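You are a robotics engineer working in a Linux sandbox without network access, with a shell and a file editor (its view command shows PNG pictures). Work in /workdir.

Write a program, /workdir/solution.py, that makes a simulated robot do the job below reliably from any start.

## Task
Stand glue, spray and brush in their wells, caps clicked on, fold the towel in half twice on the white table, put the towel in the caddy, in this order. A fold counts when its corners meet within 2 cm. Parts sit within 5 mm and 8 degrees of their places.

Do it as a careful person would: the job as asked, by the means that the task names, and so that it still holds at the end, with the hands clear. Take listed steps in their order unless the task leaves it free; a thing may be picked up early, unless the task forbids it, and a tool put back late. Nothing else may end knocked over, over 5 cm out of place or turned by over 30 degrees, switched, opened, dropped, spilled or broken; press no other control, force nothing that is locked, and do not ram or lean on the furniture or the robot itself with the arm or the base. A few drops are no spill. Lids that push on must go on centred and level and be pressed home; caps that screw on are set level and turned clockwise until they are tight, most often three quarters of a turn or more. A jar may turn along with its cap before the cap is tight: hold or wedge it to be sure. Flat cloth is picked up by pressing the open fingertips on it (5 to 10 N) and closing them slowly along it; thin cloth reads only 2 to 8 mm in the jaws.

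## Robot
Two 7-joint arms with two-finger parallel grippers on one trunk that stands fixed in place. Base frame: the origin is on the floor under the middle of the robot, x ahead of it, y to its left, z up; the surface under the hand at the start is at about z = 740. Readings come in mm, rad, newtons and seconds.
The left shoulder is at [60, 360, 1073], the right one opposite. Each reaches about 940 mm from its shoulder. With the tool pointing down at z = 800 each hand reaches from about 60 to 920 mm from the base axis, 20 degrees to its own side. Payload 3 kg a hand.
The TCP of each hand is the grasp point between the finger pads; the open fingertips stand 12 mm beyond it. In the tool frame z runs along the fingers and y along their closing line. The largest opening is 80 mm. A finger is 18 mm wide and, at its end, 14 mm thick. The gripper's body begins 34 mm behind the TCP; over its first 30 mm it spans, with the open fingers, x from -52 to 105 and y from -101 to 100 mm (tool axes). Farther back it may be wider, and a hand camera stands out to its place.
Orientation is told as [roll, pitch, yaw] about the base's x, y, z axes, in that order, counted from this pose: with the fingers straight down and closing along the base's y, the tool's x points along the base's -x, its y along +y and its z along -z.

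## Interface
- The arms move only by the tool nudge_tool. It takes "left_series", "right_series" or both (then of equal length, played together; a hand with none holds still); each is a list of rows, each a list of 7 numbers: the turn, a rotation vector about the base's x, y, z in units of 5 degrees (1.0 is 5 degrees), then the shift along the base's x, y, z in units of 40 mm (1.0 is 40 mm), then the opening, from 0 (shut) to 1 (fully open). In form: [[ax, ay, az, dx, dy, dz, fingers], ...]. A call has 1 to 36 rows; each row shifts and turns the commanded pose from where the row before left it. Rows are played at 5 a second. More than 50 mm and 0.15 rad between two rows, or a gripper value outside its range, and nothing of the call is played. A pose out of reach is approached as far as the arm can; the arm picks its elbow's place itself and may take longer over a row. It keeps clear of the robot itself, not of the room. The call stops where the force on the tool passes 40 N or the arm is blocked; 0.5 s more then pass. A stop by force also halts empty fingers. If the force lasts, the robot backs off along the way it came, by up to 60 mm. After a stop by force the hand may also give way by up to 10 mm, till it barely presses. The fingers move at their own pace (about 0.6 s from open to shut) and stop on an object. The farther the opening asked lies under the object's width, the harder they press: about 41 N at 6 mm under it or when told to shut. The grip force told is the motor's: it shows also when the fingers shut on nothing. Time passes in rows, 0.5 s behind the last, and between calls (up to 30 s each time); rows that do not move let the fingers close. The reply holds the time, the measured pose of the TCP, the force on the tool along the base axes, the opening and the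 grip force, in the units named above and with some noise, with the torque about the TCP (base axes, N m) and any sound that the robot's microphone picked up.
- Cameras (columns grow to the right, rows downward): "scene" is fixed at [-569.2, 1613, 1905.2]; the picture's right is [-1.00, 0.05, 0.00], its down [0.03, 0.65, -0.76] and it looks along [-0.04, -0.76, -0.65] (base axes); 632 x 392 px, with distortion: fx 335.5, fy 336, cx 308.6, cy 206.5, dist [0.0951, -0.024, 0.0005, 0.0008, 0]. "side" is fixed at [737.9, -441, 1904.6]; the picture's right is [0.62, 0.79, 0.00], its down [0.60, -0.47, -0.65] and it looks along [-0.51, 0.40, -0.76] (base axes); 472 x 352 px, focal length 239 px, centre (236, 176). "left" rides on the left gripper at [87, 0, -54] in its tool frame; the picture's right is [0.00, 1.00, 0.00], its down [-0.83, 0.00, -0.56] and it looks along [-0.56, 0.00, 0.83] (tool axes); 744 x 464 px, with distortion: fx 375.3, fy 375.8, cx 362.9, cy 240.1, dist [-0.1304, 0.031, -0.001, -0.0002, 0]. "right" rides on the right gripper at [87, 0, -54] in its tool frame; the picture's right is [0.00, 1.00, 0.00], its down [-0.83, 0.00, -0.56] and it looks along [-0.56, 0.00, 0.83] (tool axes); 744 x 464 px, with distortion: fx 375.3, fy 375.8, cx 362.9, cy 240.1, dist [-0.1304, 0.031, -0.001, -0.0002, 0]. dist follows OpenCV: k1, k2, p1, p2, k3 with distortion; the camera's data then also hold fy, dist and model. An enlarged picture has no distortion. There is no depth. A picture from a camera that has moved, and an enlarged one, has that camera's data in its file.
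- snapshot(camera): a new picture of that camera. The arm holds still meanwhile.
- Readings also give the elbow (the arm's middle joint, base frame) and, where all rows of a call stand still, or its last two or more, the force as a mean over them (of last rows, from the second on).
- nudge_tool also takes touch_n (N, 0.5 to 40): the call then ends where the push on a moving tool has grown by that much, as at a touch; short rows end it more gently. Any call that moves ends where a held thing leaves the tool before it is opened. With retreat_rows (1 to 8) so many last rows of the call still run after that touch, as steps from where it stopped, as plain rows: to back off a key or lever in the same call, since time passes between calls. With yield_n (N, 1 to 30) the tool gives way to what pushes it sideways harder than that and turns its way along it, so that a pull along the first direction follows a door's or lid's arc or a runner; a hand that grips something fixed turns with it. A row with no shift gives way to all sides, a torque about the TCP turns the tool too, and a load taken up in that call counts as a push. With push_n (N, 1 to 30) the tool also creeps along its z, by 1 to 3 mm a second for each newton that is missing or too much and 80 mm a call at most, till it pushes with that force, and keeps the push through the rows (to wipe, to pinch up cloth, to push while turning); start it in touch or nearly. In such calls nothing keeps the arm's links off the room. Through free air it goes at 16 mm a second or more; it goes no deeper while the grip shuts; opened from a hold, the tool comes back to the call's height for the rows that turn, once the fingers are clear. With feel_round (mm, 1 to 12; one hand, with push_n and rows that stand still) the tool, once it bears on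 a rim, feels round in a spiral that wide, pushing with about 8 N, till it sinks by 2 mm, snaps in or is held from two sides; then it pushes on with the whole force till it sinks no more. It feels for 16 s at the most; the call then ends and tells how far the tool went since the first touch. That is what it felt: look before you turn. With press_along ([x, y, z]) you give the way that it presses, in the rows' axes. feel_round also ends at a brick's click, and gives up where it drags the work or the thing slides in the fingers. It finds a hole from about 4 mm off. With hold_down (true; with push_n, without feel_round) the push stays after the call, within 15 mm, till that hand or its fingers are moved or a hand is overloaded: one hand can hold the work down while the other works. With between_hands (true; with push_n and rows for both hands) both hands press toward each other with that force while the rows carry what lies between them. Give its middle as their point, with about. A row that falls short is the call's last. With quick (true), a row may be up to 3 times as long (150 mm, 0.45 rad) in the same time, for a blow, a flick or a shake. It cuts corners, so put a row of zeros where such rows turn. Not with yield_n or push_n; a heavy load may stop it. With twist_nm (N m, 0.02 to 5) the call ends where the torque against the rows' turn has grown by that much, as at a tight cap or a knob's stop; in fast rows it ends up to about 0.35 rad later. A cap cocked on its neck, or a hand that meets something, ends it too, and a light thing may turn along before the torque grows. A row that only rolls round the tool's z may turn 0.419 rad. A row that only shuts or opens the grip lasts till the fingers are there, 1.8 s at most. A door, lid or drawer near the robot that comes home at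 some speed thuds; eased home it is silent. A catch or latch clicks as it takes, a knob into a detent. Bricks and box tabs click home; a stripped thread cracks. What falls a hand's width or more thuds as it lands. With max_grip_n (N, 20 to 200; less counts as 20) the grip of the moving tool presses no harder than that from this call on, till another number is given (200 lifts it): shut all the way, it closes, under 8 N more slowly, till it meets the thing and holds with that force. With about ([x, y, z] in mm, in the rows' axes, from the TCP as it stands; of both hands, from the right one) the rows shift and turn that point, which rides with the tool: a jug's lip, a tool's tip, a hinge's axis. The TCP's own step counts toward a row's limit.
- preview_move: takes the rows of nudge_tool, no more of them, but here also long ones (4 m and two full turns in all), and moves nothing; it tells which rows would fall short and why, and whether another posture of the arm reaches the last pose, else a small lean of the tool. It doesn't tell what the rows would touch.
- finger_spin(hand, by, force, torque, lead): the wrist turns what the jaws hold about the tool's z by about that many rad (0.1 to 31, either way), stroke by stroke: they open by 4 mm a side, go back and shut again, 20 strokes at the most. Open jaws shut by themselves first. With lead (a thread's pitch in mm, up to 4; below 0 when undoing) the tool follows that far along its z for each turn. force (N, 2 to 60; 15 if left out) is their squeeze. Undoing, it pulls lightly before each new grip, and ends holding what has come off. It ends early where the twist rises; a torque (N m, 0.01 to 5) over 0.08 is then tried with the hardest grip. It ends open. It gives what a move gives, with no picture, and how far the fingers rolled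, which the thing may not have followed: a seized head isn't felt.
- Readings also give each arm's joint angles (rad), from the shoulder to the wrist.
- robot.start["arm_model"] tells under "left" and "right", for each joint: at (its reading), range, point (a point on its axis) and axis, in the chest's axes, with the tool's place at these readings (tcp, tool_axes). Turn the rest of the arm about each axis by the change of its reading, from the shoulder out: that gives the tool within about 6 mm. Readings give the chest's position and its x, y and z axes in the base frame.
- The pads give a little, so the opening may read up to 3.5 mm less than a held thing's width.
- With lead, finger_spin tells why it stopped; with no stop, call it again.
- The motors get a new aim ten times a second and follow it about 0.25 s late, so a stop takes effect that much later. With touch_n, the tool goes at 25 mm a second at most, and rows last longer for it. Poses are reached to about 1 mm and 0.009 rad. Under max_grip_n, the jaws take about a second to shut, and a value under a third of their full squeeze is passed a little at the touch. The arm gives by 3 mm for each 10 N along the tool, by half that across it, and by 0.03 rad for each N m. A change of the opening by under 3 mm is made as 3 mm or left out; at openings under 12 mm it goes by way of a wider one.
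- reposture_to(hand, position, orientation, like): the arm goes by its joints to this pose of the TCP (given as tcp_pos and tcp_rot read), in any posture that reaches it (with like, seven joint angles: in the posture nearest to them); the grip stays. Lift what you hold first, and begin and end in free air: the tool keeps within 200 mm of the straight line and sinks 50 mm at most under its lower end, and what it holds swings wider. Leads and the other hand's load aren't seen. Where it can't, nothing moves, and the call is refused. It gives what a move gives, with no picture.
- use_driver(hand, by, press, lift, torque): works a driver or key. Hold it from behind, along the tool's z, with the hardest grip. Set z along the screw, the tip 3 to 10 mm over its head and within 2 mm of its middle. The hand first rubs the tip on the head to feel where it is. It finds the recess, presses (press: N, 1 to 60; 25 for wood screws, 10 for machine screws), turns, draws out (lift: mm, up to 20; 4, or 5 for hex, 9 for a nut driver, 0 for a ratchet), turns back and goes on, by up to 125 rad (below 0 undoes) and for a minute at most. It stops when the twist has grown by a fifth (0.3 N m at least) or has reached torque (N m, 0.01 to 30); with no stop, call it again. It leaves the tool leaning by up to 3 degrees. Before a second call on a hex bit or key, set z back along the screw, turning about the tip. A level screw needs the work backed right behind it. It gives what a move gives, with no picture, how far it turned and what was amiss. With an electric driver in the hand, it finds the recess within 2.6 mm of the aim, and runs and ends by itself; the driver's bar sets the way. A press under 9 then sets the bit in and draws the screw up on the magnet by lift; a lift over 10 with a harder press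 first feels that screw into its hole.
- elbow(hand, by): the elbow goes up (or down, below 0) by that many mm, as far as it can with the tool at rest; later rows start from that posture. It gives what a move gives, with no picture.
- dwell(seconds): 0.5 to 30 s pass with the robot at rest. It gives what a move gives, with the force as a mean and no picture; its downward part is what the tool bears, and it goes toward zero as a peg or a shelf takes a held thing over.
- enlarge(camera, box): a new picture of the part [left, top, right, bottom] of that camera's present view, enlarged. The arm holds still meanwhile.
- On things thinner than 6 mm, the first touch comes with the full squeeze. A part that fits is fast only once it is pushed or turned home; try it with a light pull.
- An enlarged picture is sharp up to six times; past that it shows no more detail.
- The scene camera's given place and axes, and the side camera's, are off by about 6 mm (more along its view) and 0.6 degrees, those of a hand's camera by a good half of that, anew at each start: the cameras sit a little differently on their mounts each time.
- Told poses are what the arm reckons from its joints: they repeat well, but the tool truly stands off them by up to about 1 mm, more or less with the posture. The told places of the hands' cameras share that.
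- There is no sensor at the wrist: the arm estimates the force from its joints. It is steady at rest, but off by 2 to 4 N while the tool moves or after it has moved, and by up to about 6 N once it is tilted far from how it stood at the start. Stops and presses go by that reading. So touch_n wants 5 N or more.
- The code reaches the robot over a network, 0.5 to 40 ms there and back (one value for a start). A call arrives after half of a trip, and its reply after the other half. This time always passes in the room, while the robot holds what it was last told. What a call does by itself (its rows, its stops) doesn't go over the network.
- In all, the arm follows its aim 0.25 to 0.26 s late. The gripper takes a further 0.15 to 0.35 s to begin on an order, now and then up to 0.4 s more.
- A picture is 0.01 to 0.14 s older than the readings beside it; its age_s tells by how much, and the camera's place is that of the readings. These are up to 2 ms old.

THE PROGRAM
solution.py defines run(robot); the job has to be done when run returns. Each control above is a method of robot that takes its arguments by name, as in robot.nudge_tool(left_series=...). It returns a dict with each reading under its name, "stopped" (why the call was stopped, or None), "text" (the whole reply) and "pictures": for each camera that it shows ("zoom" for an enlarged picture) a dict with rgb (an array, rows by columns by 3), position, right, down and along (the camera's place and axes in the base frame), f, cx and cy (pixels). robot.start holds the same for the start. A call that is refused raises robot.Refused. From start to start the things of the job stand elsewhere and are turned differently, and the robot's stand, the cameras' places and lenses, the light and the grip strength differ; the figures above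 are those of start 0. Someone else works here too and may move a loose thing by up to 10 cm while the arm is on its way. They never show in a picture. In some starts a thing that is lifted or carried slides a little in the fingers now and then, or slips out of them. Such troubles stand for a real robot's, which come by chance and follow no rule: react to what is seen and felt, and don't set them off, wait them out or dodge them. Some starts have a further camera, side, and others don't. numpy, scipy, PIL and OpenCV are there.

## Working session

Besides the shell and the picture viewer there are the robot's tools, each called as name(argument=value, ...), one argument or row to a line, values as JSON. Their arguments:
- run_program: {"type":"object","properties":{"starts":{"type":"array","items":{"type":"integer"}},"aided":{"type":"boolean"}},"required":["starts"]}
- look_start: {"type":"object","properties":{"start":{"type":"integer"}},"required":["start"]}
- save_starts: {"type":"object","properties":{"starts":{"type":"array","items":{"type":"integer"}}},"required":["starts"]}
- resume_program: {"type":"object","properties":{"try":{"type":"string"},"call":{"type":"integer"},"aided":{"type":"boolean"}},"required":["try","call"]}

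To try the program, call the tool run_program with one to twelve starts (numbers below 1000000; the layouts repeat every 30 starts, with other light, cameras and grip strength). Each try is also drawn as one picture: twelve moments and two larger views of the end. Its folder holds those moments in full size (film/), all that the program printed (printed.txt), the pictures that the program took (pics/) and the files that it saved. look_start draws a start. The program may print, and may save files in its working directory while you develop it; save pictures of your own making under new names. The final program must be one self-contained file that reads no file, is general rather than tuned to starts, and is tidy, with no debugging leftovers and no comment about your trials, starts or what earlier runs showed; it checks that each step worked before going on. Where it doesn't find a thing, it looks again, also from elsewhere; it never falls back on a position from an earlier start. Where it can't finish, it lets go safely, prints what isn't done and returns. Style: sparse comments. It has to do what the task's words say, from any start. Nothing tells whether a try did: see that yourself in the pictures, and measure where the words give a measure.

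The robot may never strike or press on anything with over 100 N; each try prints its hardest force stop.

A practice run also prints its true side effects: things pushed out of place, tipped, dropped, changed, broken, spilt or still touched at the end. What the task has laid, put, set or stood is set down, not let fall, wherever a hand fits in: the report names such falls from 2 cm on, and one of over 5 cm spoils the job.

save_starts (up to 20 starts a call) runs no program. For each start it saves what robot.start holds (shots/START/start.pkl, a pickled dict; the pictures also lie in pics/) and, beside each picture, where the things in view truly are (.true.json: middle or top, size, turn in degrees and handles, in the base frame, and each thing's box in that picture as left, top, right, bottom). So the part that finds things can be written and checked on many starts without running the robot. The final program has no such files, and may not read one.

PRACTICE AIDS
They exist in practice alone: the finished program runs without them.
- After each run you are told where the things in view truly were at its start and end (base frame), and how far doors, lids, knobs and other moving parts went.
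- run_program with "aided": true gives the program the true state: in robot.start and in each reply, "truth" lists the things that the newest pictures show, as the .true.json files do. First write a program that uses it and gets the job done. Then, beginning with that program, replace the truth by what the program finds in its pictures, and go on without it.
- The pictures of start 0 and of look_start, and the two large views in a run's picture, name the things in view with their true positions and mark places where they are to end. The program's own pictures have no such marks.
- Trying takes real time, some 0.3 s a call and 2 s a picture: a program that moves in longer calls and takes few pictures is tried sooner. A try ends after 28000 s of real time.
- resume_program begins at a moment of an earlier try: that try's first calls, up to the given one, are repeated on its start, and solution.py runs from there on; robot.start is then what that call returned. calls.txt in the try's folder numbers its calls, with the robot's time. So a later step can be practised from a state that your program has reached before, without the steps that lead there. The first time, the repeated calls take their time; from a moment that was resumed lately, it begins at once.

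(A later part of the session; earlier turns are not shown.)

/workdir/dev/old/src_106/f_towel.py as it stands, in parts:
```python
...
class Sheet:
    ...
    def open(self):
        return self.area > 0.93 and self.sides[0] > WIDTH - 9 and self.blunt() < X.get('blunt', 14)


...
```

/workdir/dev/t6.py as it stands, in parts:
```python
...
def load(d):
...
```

```bash
cd /workdir && ls runs/107_start41 runs/107_start41/film | head -60; tail -8 runs/107_start41/calls.txt | cut -c1-300; grep -l "joints" runs/*/log.txt | head -30; grep -h "joints \[" runs/1*/log.txt runs/09*/log.txt | cut -c1-20,150-420 | head -20
```

```text
runs/107_start41:
calls.txt
dbg_024_pre.jpg
dbg_030_held.jpg
dbg_048_pre.jpg
dbg_054_held.jpg
dbg_059_hover.jpg
dbg_079_pre.jpg
dbg_085_held.jpg
dbg_090_hover.jpg
dbg_110_pre.jpg
dbg_116_held.jpg
dbg_121_hover.jpg
dbg_129_hover.jpg
dbg_136_hover.jpg
dbg_144_hover.jpg
dbg_151_hover.jpg
dbg_159_hover.jpg
dbg_180_pre.jpg
dbg_186_held.jpg
dbg_191_hover.jpg
dbg_200_hover.jpg
dbg_217_pre.jpg
dbg_223_held.jpg
dbg_228_hover.jpg
dbg_248_pre.jpg
dbg_254_held.jpg
dbg_259_hover.jpg
film
film.png
log.txt
pics
printed.txt
solution.py
top_01.jpg
top_02.jpg
top_03.jpg
top_04.jpg
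top_05.jpg
top_06.jpg
top_07.jpg
top_08.jpg
top_09.jpg
top_10.jpg
top_11.jpg
top_12.jpg

runs/107_start41/film:
00_0s.png
01_59s.png
02_108s.png
03_179s.png
04_252s.png
05_299s.png
06_348s.png
07_496s.png
08_679s.png
09_701s.png
10_735s.png
11_763s.png
480 750.8 s nudge_tool
481 751.8 s dwell
482 751.9 s snapshot
483 755.4 s nudge_tool
484 756.6 s nudge_tool
485 757.3 s nudge_tool
486 760.3 s nudge_tool
487 763.2 s nudge_tool
runs/065_start4/log.txt
runs/071_start7/log.txt
runs/073_start7/log.txt
runs/076_start12/log.txt
runs/077_start12/log.txt
runs/078_start12/log.txt
runs/081_start12/log.txt
runs/082_start12/log.txt
runs/084_start8/log.txt
runs/086_start1/log.txt
runs/087_start9/log.txt
runs/088_start17/log.txt
runs/088_start22/log.txt
runs/094_start22/log.txt
runs/105_start21/log.txt
runs/107_start30/log.txt
runs/107_start33/log.txt
runs/107_start34/log.txt
runs/107_start37/log.txt
runs/107_start38/log.txt
runs/107_start39/log.txt
#50 nudge_tool w21.5 5.1, -0.9] w4.3 g20 elbows [-40.0, 54.0, 1019.9] [166.1, -229.9, 1353.0] joints [-0.998, -1.723, 1.632, 2.101, 2.175, 2.316, -1.232] [1.339, 0.372, -1.084, 2.686, 0.777, 1.244, -1.92] !! left hand out of reach, approached as far as the arm can: row 11 (row 11: the arm w
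#216 nudge_tool w3.0.6] w29.4 g0 elbows [382.1, 369.1, 1020.0] [309.9, -289.1, 1271.1] joints [2.855, -1.721, -1.648, 1.487, -1.71, 1.478, -0.367] [0.407, 0.682, -0.428, 2.04, 0.546, 0.529, -1.99] !! left hand out of reach, approached as far as the arm can: row 1 (row 1: joint 1, 2 at its e
#217 nudge_tool w5.87] w43.4 g0 elbows [382.0, 369.1, 1017.0] [308.0, -290.8, 1273.0] joints [2.855, -1.721, -1.672, 1.499, -1.717, 1.459, -0.342] [0.396, 0.67, -0.4, 2.105, 0.565, 0.469, -2.004] !! left hand out of reach, approached as far as the arm can: row 14 (row 14: joint 1, 2 at its 
#217 nudge_tool w11..6, -0.1] w2.4 g28 elbows [303.0, 151.0, 1012.9] [330.9, -324.0, 1252.0] joints [0.771, 1.508, -0.234, 0.436, 0.571, 1.018, -1.049] [0.215, 0.744, -0.281, 1.843, 0.639, 0.677, -2.087] !! left hand out of reach, approached as far as the arm can: row 15 (row 15: the arm is
#219 nudge_tool w2.19, 0.7] w30.6 g0 elbows [302.9, 150.1, 1015.1] [338.9, -325.9, 1240.0] joints [0.77, 1.501, -0.229, 0.447, 0.565, 1.011, -1.051] [0.204, 0.787, -0.281, 1.756, 0.62, 0.717, -2.059] !! left hand out of reach, approached as far as the arm can: row 1 (row 1: the arm is stret
#220 nudge_tool w6.6.1, -0.6] w44.5 g0 elbows [301.9, 151.9, 1004.1] [330.9, -328.0, 1252.1] joints [0.75, 1.531, -0.152, 0.428, 0.49, 0.983, -1.038] [0.192, 0.742, -0.25, 1.871, 0.628, 0.642, -2.089] !! left hand out of reach, approached as far as the arm can: row 12 (row 12: the arm is st
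#245 nudge_tool w10.8, -0.1] w3.4 g21 elbows [289.1, 132.0, 1027.2] [248.0, -593.7, 1201.1] joints [0.709, 1.466, 0.293, 0.456, -0.04, 0.993, -0.846] [2.009, -1.026, -2.103, 2.012, -0.864, 0.778, -1.194] !! left hand out of reach, approached as far as the arm can: row 13 (row 13: the arm is
#247 nudge_tool w1.3 -1.4] w29.4 g0 elbows [288.9, 131.9, 1026.0] [259.8, -589.1, 1192.0] joints [0.709, 1.471, 0.295, 0.443, -0.04, 0.998, -0.848] [2.051, -1.056, -2.107, 1.939, -0.853, 0.812, -1.208] !! left hand out of reach, approached as far as the arm can: row 1 (row 1: the arm is str
#248 nudge_tool w1.10, -2.0] w43.4 g0 elbows [289.0, 131.9, 1023.9] [253.0, -593.0, 1195.0] joints [0.71, 1.478, 0.295, 0.433, -0.04, 1.005, -0.85] [2.026, -1.044, -2.108, 1.984, -0.867, 0.787, -1.197] !! left hand out of reach, approached as far as the arm can: row 1 (row 1: the arm is str
#466 nudge_tool w3.1.4, 0.2] w3.1 g37 elbows [275.0, 133.0, 1165.0] [333.1, -305.1, 1244.1] joints [0.824, 1.03, -0.042, 1.258, 0.028, 0.731, 0.052] [0.276, 0.771, -0.264, 1.682, 0.33, 0.852, -2.991] !! left hand out of reach, approached as far as the arm can: row 1 (row 1: the arm would me
#322 nudge_tool w1.8, -0.5] w30.0 g0 elbows [310.0, 157.0, 1017.0] [335.0, -326.1, 1246.0] joints [0.648, 1.491, 0.134, 0.473, 0.159, 0.979, -1.004] [0.209, 0.764, -0.295, 1.81, 0.552, 0.667, -2.032] !! left hand out of reach, approached as far as the arm can: row 1 (row 1: the arm is stret
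#388 nudge_tool w10.1, 0.0] w2.3 g25 elbows [301.9, 145.9, 1026.0] [320.0, -345.2, 1270.1] joints [0.606, 1.487, 0.473, 0.496, -0.229, 0.972, -0.86] [0.101, 0.67, -0.14, 1.92, 0.644, 0.668, -2.115] !! left hand out of reach, approached as far as the arm can: row 14 (row 14: the arm is stret
#390 nudge_tool w1.26, -2.0] w30.4 g0 elbows [302.1, 146.2, 1024.0] [328.1, -346.0, 1260.0] joints [0.609, 1.494, 0.471, 0.483, -0.225, 0.977, -0.864] [0.096, 0.71, -0.143, 1.841, 0.623, 0.705, -2.087] !! left hand out of reach, approached as far as the arm can: row 1 (row 1: the arm is str
#391 nudge_tool w4.21, 3.0] w43.7 g0 elbows [299.9, 147.1, 1013.0] [324.1, -348.0, 1265.0] joints [0.595, 1.536, 0.538, 0.494, -0.302, 0.935, -0.852] [0.08, 0.689, -0.11, 1.948, 0.66, 0.616, -2.143] !! left hand out of reach, approached as far as the arm can: row 7 (row 7: the arm is stretc
#71 nudge_tool w2.1 ints [1.248, -0.152, -1.222, 3.035, -0.777, 0.201, 0.054] [-0.091, -0.703, -0.552, 2.775, -0.403, 1.033, -0.314] !! left hand out of reach, approached as far as the arm can: row 7 (row 7: the arm would meet the robot's body; short by 4.0 mm and 0.0 rad)
#75 nudge_tool w17.6oints [1.248, -0.154, -1.222, 3.033, -0.777, 0.201, 0.054] [-0.091, -0.703, -0.552, 2.775, -0.403, 1.033, -0.314] !! left hand out of reach, approached as far as the arm can: row 1, 2, 3, 4, 5, 6, 7, 8, 9, 10 (row 1: the arm would meet the robot's body; short by 0.0 mm a
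#295 nudge_tool w1.4ints [0.304, -0.424, -0.093, 2.709, -0.061, 0.864, -1.311] [2.854, -0.836, -1.627, 1.689, -0.942, 1.829, -0.246] !! right hand out of reach, approached as far as the arm can: row 6 (row 6: joint 1 at its end (1 is at the shoulder); short by 14.0 mm and 0.035 rad)
#11 nudge_tool w2.0 , 0.6] w80.2 g0 elbows [195.1, 237.2, 1343.9] [206.0, -351.9, 1364.9] joints [0.646, 0.34, 0.209, 2.354, -0.087, 0.164, -0.098] [-0.351, 0.246, 0.773, 2.513, 0.253, 0.51, -1.939] !! left hand out of reach, approached as far as the arm can: row 9 (row 9: the arm would mee
```

View /workdir/runs/107_start41/film/11_763s.png

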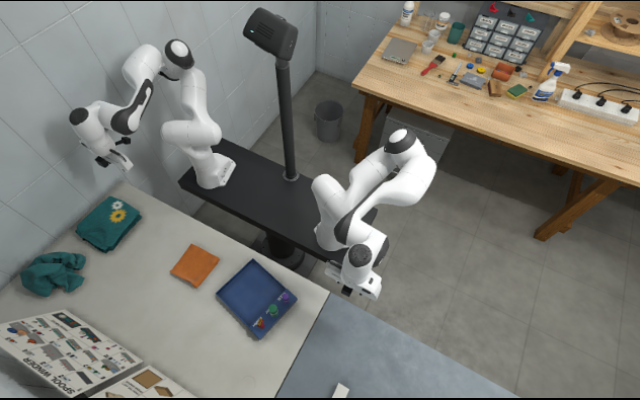

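```bash
cd /workdir && for s in 30 33 34 37 38; do echo "== $s"; grep -h -B1 "joints \[" runs/107_start$s/log.txt | cut -c1-520 | head -8; done; grep -h "leant" runs/*/log.txt | cut -c1-300 | head; python3 - <<'E'
import pickle
d=pickle.load(open('/workdir/shots/0/start.pkl','rb'))
import pprint; pprint.pprint(d['arm_model'])
E
```

```text
== 30
#215 nudge_tool w3.1 t233.3 | L [621.5, -43.2, 767.6] r[0, 0, -90] F[-1.8, 0.4, -0.6] w29.7 g0 | R [622.0, -387.9, 768.4] r[0, 0, 90] F[-0.3, 0.8, 0.4] w29.4 g0
#216 nudge_tool w3.0 t234.8 | L [623.1, -43.1, 767.6] r[0, 0, -90] F[-0.6, 1.4, -1.1] w29.7 g0 | R [641.5, -388.1, 768.1] r[0, 0, 90] F[-0.1, -0.5, 0.6] w29.4 g0 elbows [382.1, 369.1, 1020.0] [309.9, -289.1, 1271.1] joints [2.855, -1.721, -1.648, 1.487, -1.71, 1.478, -0.367] [0.407, 0.682, -0.428, 2.04, 0.546, 0.529, -1.99] !! left hand out of reach, approached as far as the arm can: row 1 (row 1: joint 1, 2 at its end (1 is at the shoulder); short by 19.0 mm and 0.0 rad)
#217 nudge_tool w5.8 t238.1 | L [616.4, -44.2, 756.1] r[0, 0, -90] F[-1.2, 0.1, 0.5] w43.8 g0 | R [620.5, -387.6, 755.3] r[0, 0, 90] F[-0.7, 0.1, -0.7] w43.4 g0 elbows [382.0, 369.1, 1017.0] [308.0, -290.8, 1273.0] joints [2.855, -1.721, -1.672, 1.499, -1.717, 1.459, -0.342] [0.396, 0.67, -0.4, 2.105, 0.565, 0.469, -2.004] !! left hand out of reach, approached as far as the arm can: row 14 (row 14: joint 1, 2 at its end (1 is at the shoulder); short by 4.0 mm and 0.0 rad)
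== 33
#216 nudge_tool w15.0 t241.9 | L [280.6, -216.4, 1092.1] r[0, -20, -90] F[-2.2, -2.3, 2.2] w3.1 g28 | R [280.4, -377.9, 1094.6] r[0, -11, 90] F[1.0, 0.0, -1.9] w2.4 g28
#217 nudge_tool w11.0 t245.7 | L [671.2, -216.3, 772.1] r[0, -20, -90] F[-3.2, -1.8, 0.2] w3.1 g27 | R [686.1, -378.1, 768.3] r[0, -11, 90] F[-0.6, 0.6, -0.1] w2.4 g28 elbows [303.0, 151.0, 1012.9] [330.9, -324.0, 1252.0] joints [0.771, 1.508, -0.234, 0.436, 0.571, 1.018, -1.049] [0.215, 0.744, -0.281, 1.843, 0.639, 0.677, -2.087] !! left hand out of reach, approached as far as the arm can: row 15 (row 15: the arm is stretched; short by 17.0 mm and 0.0 rad)
#218 nudge_tool w2.3 t246.8 | L [671.2, -216.4, 772.2] r[0, -20, -90] F[-3.3, -1.5, 0.1] w30.3 g0 | R [686.1, -377.9, 769.0] r[0, -11, 90] F[-1.0, 0.5, -0.1] w30.6 g0
#219 nudge_tool w2.1 t247.7 | L [671.8, -216.5, 772.8] r[0, -20, -90] F[-3.2, -1.5, -0.4] w30.3 g0 | R [706.3, -378.4, 768.8] r[0, -11, 90] F[0.2, 0.9, 0.7] w30.6 g0 elbows [302.9, 150.1, 1015.1] [338.9, -325.9, 1240.0] joints [0.77, 1.501, -0.229, 0.447, 0.565, 1.011, -1.051] [0.204, 0.787, -0.281, 1.756, 0.62, 0.717, -2.059] !! left hand out of reach, approached as far as the arm can: row 1 (row 1: the arm is stretched; short by 19.0 mm and 0.0 rad)
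#220 nudge_tool w6.6 t250.7 | L [669.8, -215.5, 757.4] r[0, -20, -90] F[-4.9, -1.5, 4.2] w44.2 g0 | R [677.5, -376.6, 759.0] r[0, -11, 90] F[-0.7, -0.1, -0.6] w44.5 g0 elbows [301.9, 151.9, 1004.1] [330.9, -328.0, 1252.1] joints [0.75, 1.531, -0.152, 0.428, 0.49, 0.983, -1.038] [0.192, 0.742, -0.25, 1.871, 0.628, 0.642, -2.089] !! left hand out of reach, approached as far as the arm can: row 12 (row 12: the arm is stretched; short by 8.0 mm and 0.0 rad)
== 34
#244 nudge_tool w13.8 t324.3 | L [280.8, -267.4, 1110.3] r[0, -20, -90] F[-0.7, 0.6, 0.0] w2.6 g21 | R [281.1, -387.1, 1112.6] r[0, -16, 90] F[2.5, 0.4, -0.2] w3.4 g21
#245 nudge_tool w10.6 t328.3 | L [632.9, -266.6, 802.6] r[0, -20, -90] F[-1.4, 0.5, -0.5] w2.6 g21 | R [638.1, -387.0, 799.0] r[0, -16, 90] F[0.9, 2.8, -0.1] w3.4 g21 elbows [289.1, 132.0, 1027.2] [248.0, -593.7, 1201.1] joints [0.709, 1.466, 0.293, 0.456, -0.04, 0.993, -0.846] [2.009, -1.026, -2.103, 2.012, -0.864, 0.778, -1.194] !! left hand out of reach, approached as far as the arm can: row 13 (row 13: the arm is stretched; short by 7.0 mm and 0.0 rad)
#246 nudge_tool w2.3 t329.5 | L [633.0, -266.5, 802.5] r[0, -20, -90] F[-0.8, 0.5, -0.2] w29.6 g0 | R [637.8, -387.3, 798.9] r[0, -16, 90] F[-0.4, 1.4, -0.6] w29.4 g0
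#247 nudge_tool w1.3 t330.2 | L [633.2, -266.0, 802.3] r[0, -20, -90] F[-0.1, 0.6, 0.2] w29.6 g0 | R [657.2, -386.5, 799.1] r[0, -16, 90] F[0.0, 0.7, -1.4] w29.4 g0 elbows [288.9, 131.9, 1026.0] [259.8, -589.1, 1192.0] joints [0.709, 1.471, 0.295, 0.443, -0.04, 0.998, -0.848] [2.051, -1.056, -2.107, 1.939, -0.853, 0.812, -1.208] !! left hand out of reach, approached as far as the arm can: row 1 (row 1: the arm is stretched; short by 19.0 mm and 0.0 rad)
#248 nudge_tool w1.1 t331.4 | L [634.3, -265.1, 802.2] r[0, -20, -90] F[-0.2, -0.1, -0.2] w43.7 g0 | R [644.7, -387.0, 795.5] r[0, -16, 90] F[0.4, 1.0, -2.0] w43.4 g0 elbows [289.0, 131.9, 1023.9] [253.0, -593.0, 1195.0] joints [0.71, 1.478, 0.295, 0.433, -0.04, 1.005, -0.85] [2.026, -1.044, -2.108, 1.984, -0.867, 0.787, -1.197] !! left hand out of reach, approached as far as the arm can: row 1 (row 1: the arm is stretched; short by 12.0 mm and 0.0 rad)
== 37
NIP {'l': 3.7, 'r': 7.8} [(2.5, 37.1), (4.3, 36.9)]
#466 nudge_tool w3.1 t575.5 | L [601.6, -187.3, 781.0] r[1, -7, -42] F[-1.6, -4.9, -0.1] w2.5 g37 | R [708.5, -324.4, 792.8] r[-1, -8, 162] F[-1.9, 0.4, 0.2] w3.1 g37 elbows [275.0, 133.0, 1165.0] [333.1, -305.1, 1244.1] joints [0.824, 1.03, -0.042, 1.258, 0.028, 0.731, 0.052] [0.276, 0.771, -0.264, 1.682, 0.33, 0.852, -2.991] !! left hand out of reach, approached as far as the arm can: row 1 (row 1: the arm would meet the other arm; short by 11.0 mm and 0.0 rad)
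== 38
#321 nudge_tool w2.7 t393.8 | L [675.0, -201.0, 767.4] r[0, -19, -90] F[-0.2, 0.3, -0.7] w30.2 g0 | R [675.6, -394.1, 768.3] r[0, -7, 90] F[-1.6, -0.1, 0.4] w30.0 g0
#322 nudge_tool w1.8 t394.7 | L [684.1, -199.7, 767.5] r[0, -19, -90] F[-0.4, 0.8, -0.6] w30.2 g0 | R [695.3, -394.4, 768.2] r[0, -7, 90] F[-2.4, 0.6, -0.5] w30.0 g0 elbows [310.0, 157.0, 1017.0] [335.0, -326.1, 1246.0] joints [0.648, 1.491, 0.134, 0.473, 0.159, 0.979, -1.004] [0.209, 0.764, -0.295, 1.81, 0.552, 0.667, -2.032] !! left hand out of reach, approached as far as the arm can: row 1 (row 1: the arm is stretched; short by 11.0 mm and 0.0 rad)
--
#387 nudge_tool w11.4 t529.7 | L [280.5, -238.6, 1112.2] r[0, -20, -90] F[0.5, -0.1, -1.2] w2.3 g25 | R [280.2, -355.5, 1111.7] r[0, -17, 90] F[-1.9, -0.3, 0.1] w2.3 g25
#388 nudge_tool w10.3 t533.2 | L [655.9, -237.6, 784.1] r[0, -20, -90] F[0.1, 1.8, -1.1] w2.3 g25 | R [667.3, -356.0, 777.1] r[0, -17, 90] F[-2.4, 1.1, 0.0] w2.3 g25 elbows [301.9, 145.9, 1026.0] [320.0, -345.2, 1270.1] joints [0.606, 1.487, 0.473, 0.496, -0.229, 0.972, -0.86] [0.101, 0.67, -0.14, 1.92, 0.644, 0.668, -2.115] !! left hand out of reach, approached as far as the arm can: row 14 (row 14: the arm is stretched; short by 13.0 mm and 0.0 rad)
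#389 nudge_tool w1.9 t534.4 | L [656.0, -237.5, 784.0] r[0, -20, -90] F[-0.3, 1.5, -0.7] w30.4 g0 | R [667.1, -355.9, 777.5] r[0, -17, 90] F[-0.9, 0.4, -0.4] w30.4 g0
#390 nudge_tool w1.2 t535.1 | L [656.8, -236.8, 783.9] r[0, -20, -90] F[-0.1, 1.5, -0.2] w30.4 g0 | R [686.6, -356.3, 777.9] r[0, -17, 90] F[-2.5, 1.6, -2.0] w30.4 g0 elbows [302.1, 146.2, 1024.0] [328.1, -346.0, 1260.0] joints [0.609, 1.494, 0.471, 0.483, -0.225, 0.977, -0.864] [0.096, 0.71, -0.143, 1.841, 0.623, 0.705, -2.087] !! left hand out of reach, approached as far as the arm can: row 1 (row 1: the arm is stretched; short by 19.0 mm and 0.0 rad)
#391 nudge_tool w4.2 t537.5 | L [649.4, -238.6, 758.3] r[0, -20, -90] F[0.5, 0.0, -0.5] w44.3 g0 | R [657.0, -355.3, 758.4] r[0, -17, 90] F[-2.6, -1.1, 3.0] w43.7 g0 elbows [299.9, 147.1, 1013.0] [324.1, -348.0, 1265.0] joints [0.595, 1.536, 0.538, 0.494, -0.302, 0.935, -0.852] [0.08, 0.689, -0.11, 1.948, 0.66, 0.616, -2.143] !! left hand out of reach, approached as far as the arm can: row 7 (row 7: the arm is stretched; short by 7.0 mm and 0.0 rad)
#483 nudge_tool w2.6 t755.4 | R [454.0, -431.3, 992.3] r[0, 3, 90] F[0.1, 0.8, -0.2] w79.7 g0 !! the right forearm leant on something, up to 58 N / stopped in row 10 (right hand): the arm was blocked; the commanded pose is now the measured one
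{'left': {'at': [0.07453,
                 -0.03526,
                 0.12531,
                 2.33438,
                 0.00733,
                 0.84107,
                 0.19548],
          'axis': [[0.0, 0.0, -1.0],
                   [0.0745, 0.9972, 0.0],
                   [0.0351, -0.0026, -0.9994],
                   [0.1984, 0.9801, 0.0044],
                   [-0.7318, 0.1452, 0.6659],
                   [0.1936, 0.9811, -0.0011],
                   [-0.0008, 0.0012, 1.0]],
          'point': [[60.0, 360.0, 0.0],
                    [60.0, 360.0, 0.0],
                    [48.9, 360.8, 315.8],
                    [129.7, 344.5, 318.7],
                    [464.5, 277.5, 124.5],
                    [464.5, 277.5, 124.5],
                    [550.9, 260.4, 17.6]],
          'range': [[-2.86234, 2.86234],
                    [-1.72788, 1.72788],
                    [-2.86234, 2.86234],
                    [0.10472, 3.03687],
                    [-2.86234, 2.86234],
                    [-0.57596, 3.12414],
                    [-3.64774, 2.07694]],
          'slides': [False, False, False, False, False, False, False],
          'tcp': [551.0, 260.2, -82.4],
          'tool_axes': [[-1.0, -0.0006, -0.0008],
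                        [-0.0006, 1.0, -0.0012],
                        [0.0008, -0.0012, -1.0]]},
 'right': {'at': [0.30892,
                  -0.19879,
                  0.09477,
                  2.28917,
                  0.01728,
                  1.05069,
                  0.39968],
           'axis': [[0.0, 0.0, 1.0],
                    [-0.3041, 0.9526, 0.0],
                    [-0.1882, -0.0601, 0.9803],
                    [-0.391, 0.9202, -0.0187],
                    [0.8021, 0.3308, -0.4972],
                    [-0.3832, 0.9237, -0.0037],
                    [0.0012, -0.0035, -1.0]],
           'point': [[60.0, -360.0, 0.0],
                     [60.0, -360.0, 0.0],
                     [0.5, -379.0, 309.8],
                     [74.9, -347.1, 326.0],
                     [420.1, -202.8, 206.6],
                     [420.1, -202.8, 206.6],
                     [501.5, -169.4, 99.6]],
           'range': [[-2.86234, 2.86234],
                     [-1.72788, 1.72788],
                     [-2.86234, 2.86234],
                     [0.10472, 3.03687],
                     [-2.86234, 2.86234],
                     [-0.57596, 3.12414],
                     [-3.64774, 2.07694]],
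           'slides': [False, False, False, False, False, False, False],
           'tcp': [501.6, -169.8, -0.4],
           'tool_axes': [[-1.0, 0.0065, -0.0012],
                         [0.0065, 1.0, -0.0035],
                         [0.0012, -0.0035, -1.0]]}}
```

```bash
cd /workdir && cat dev/layout.py | head -30; python3 - <<'E'
src = open('/workdir/dev/layout.py').read().split("if __name__")[0]; ns = {}; exec(src, ns)
for s in range(30):
    T=ns['things'](s); t=[u for u in T if u['name']=='white table'][0]; c=[u for u in T if u['name']=='caddy' and 'top' in u][0]
    print(s, t['top'], t.get('size'), 'caddy', c['top'], c['yaw'])
E
cat runs/107_start41/printed.txt
```

```text
import json,glob,numpy as np,cv2,math
def things(s):
    out={}
    for f in sorted(glob.glob(f'/workdir/shots/{s}/pics/*.true.json')):
        d=json.load(open(f))
        for t in (d if isinstance(d,list) else d.get('things',d)):
            out.setdefault((t['name'],tuple(t.get('top',t.get('centre',[0])))),t)
    return list(out.values())
if __name__=='__main__':
    for t in things(0): print({k:v for k,v in t.items() if k!='box'})
0 [646.0, -183.0, 740.0] [1213.0, 790.0] caddy [480.0, 129.0, 744.0] 7.0
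1 [646.0, -233.0, 740.0] [1213.0, 790.0] caddy [461.0, 220.0, 744.0] 127.0
2 [646.0, -333.0, 740.0] [1213.0, 790.0] caddy [457.0, 165.0, 744.0] -133.0
3 [646.0, -233.0, 740.0] [1213.0, 790.0] caddy [424.0, 41.0, 744.0] 8.0
4 [646.0, -333.0, 740.0] [1213.0, 790.0] caddy [397.0, 94.0, 744.0] -97.0
5 [696.0, -183.0, 740.0] [1213.0, 790.0] caddy [539.0, 390.0, 744.0] 141.0
6 [696.0, -283.0, 740.0] [1213.0, 790.0] caddy [548.0, 102.0, 744.0] 84.0
7 [646.0, -183.0, 740.0] [1213.0, 790.0] caddy [470.0, 284.0, 744.0] 165.0
8 [746.0, -283.0, 740.0] [1213.0, 790.0] caddy [629.0, 24.0, 744.0] 1.0
9 [646.0, -183.0, 740.0] [1213.0, 790.0] caddy [477.0, 267.0, 744.0] 85.0
10 [646.0, -183.0, 740.0] [1213.0, 790.0] caddy [509.0, 303.0, 744.0] 174.0
11 [696.0, -133.0, 740.0] [1213.0, 790.0] caddy [468.0, 179.0, 744.0] -14.0
12 [696.0, -283.0, 740.0] [1213.0, 790.0] caddy [471.0, 236.0, 744.0] -128.0
13 [646.0, -134.0, 740.0] [1213.0, 790.0] caddy [389.0, 223.0, 744.0] -21.0
14 [646.0, -233.0, 740.0] [1213.0, 790.0] caddy [629.0, 150.0, 744.0] 69.0
15 [646.0, -333.0, 740.0] [1213.0, 790.0] caddy [503.0, 101.0, 744.0] 13.0
16 [646.0, -283.0, 740.0] [1213.0, 790.0] caddy [461.0, 104.0, 744.0] -14.0
17 [746.0, -283.0, 740.0] [1213.0, 790.0] caddy [637.0, 154.0, 744.0] 156.0
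18 [746.0, -333.0, 740.0] [1213.0, 790.0] caddy [609.0, 52.0, 744.0] 75.0
19 [646.0, -233.0, 740.0] [1213.0, 790.0] caddy [520.0, 318.0, 744.0] 163.0
20 [646.0, -233.0, 740.0] [1213.0, 790.0] caddy [423.0, 280.0, 744.0] -176.0
21 [646.0, -233.0, 740.0] [1213.0, 790.0] caddy [451.0, 188.0, 744.0] -127.0
22 [646.0, -183.0, 740.0] [1213.0, 790.0] caddy [607.0, 249.0, 744.0] 84.0
23 [646.0, -134.0, 740.0] [1213.0, 790.0] caddy [460.0, 327.0, 744.0] 163.0
24 [646.0, -283.0, 740.0] [1213.0, 790.0] caddy [461.0, 90.0, 744.0] -20.0
25 [646.0, -233.0, 740.0] [1213.0, 790.0] caddy [443.0, 211.0, 744.0] -99.0
26 [746.0, -283.0, 740.0] [1213.0, 790.0] caddy [566.0, 139.0, 744.0] -96.0
27 [646.0, -333.0, 740.0] [1213.0, 790.0] caddy [630.0, 152.0, 744.0] 104.0
28 [696.0, -283.0, 740.0] [1213.0, 790.0] caddy [626.0, 251.0, 744.0] 137.0
29 [646.0, -333.0, 740.0] [1213.0, 790.0] caddy [517.0, 195.0, 744.0] 155.0
Not done: putting the towel in the caddy (the right hand was stopped on its way: stopped in row 10 (right hand): the arm was blocked; the commanded pose is now the measured one).
```

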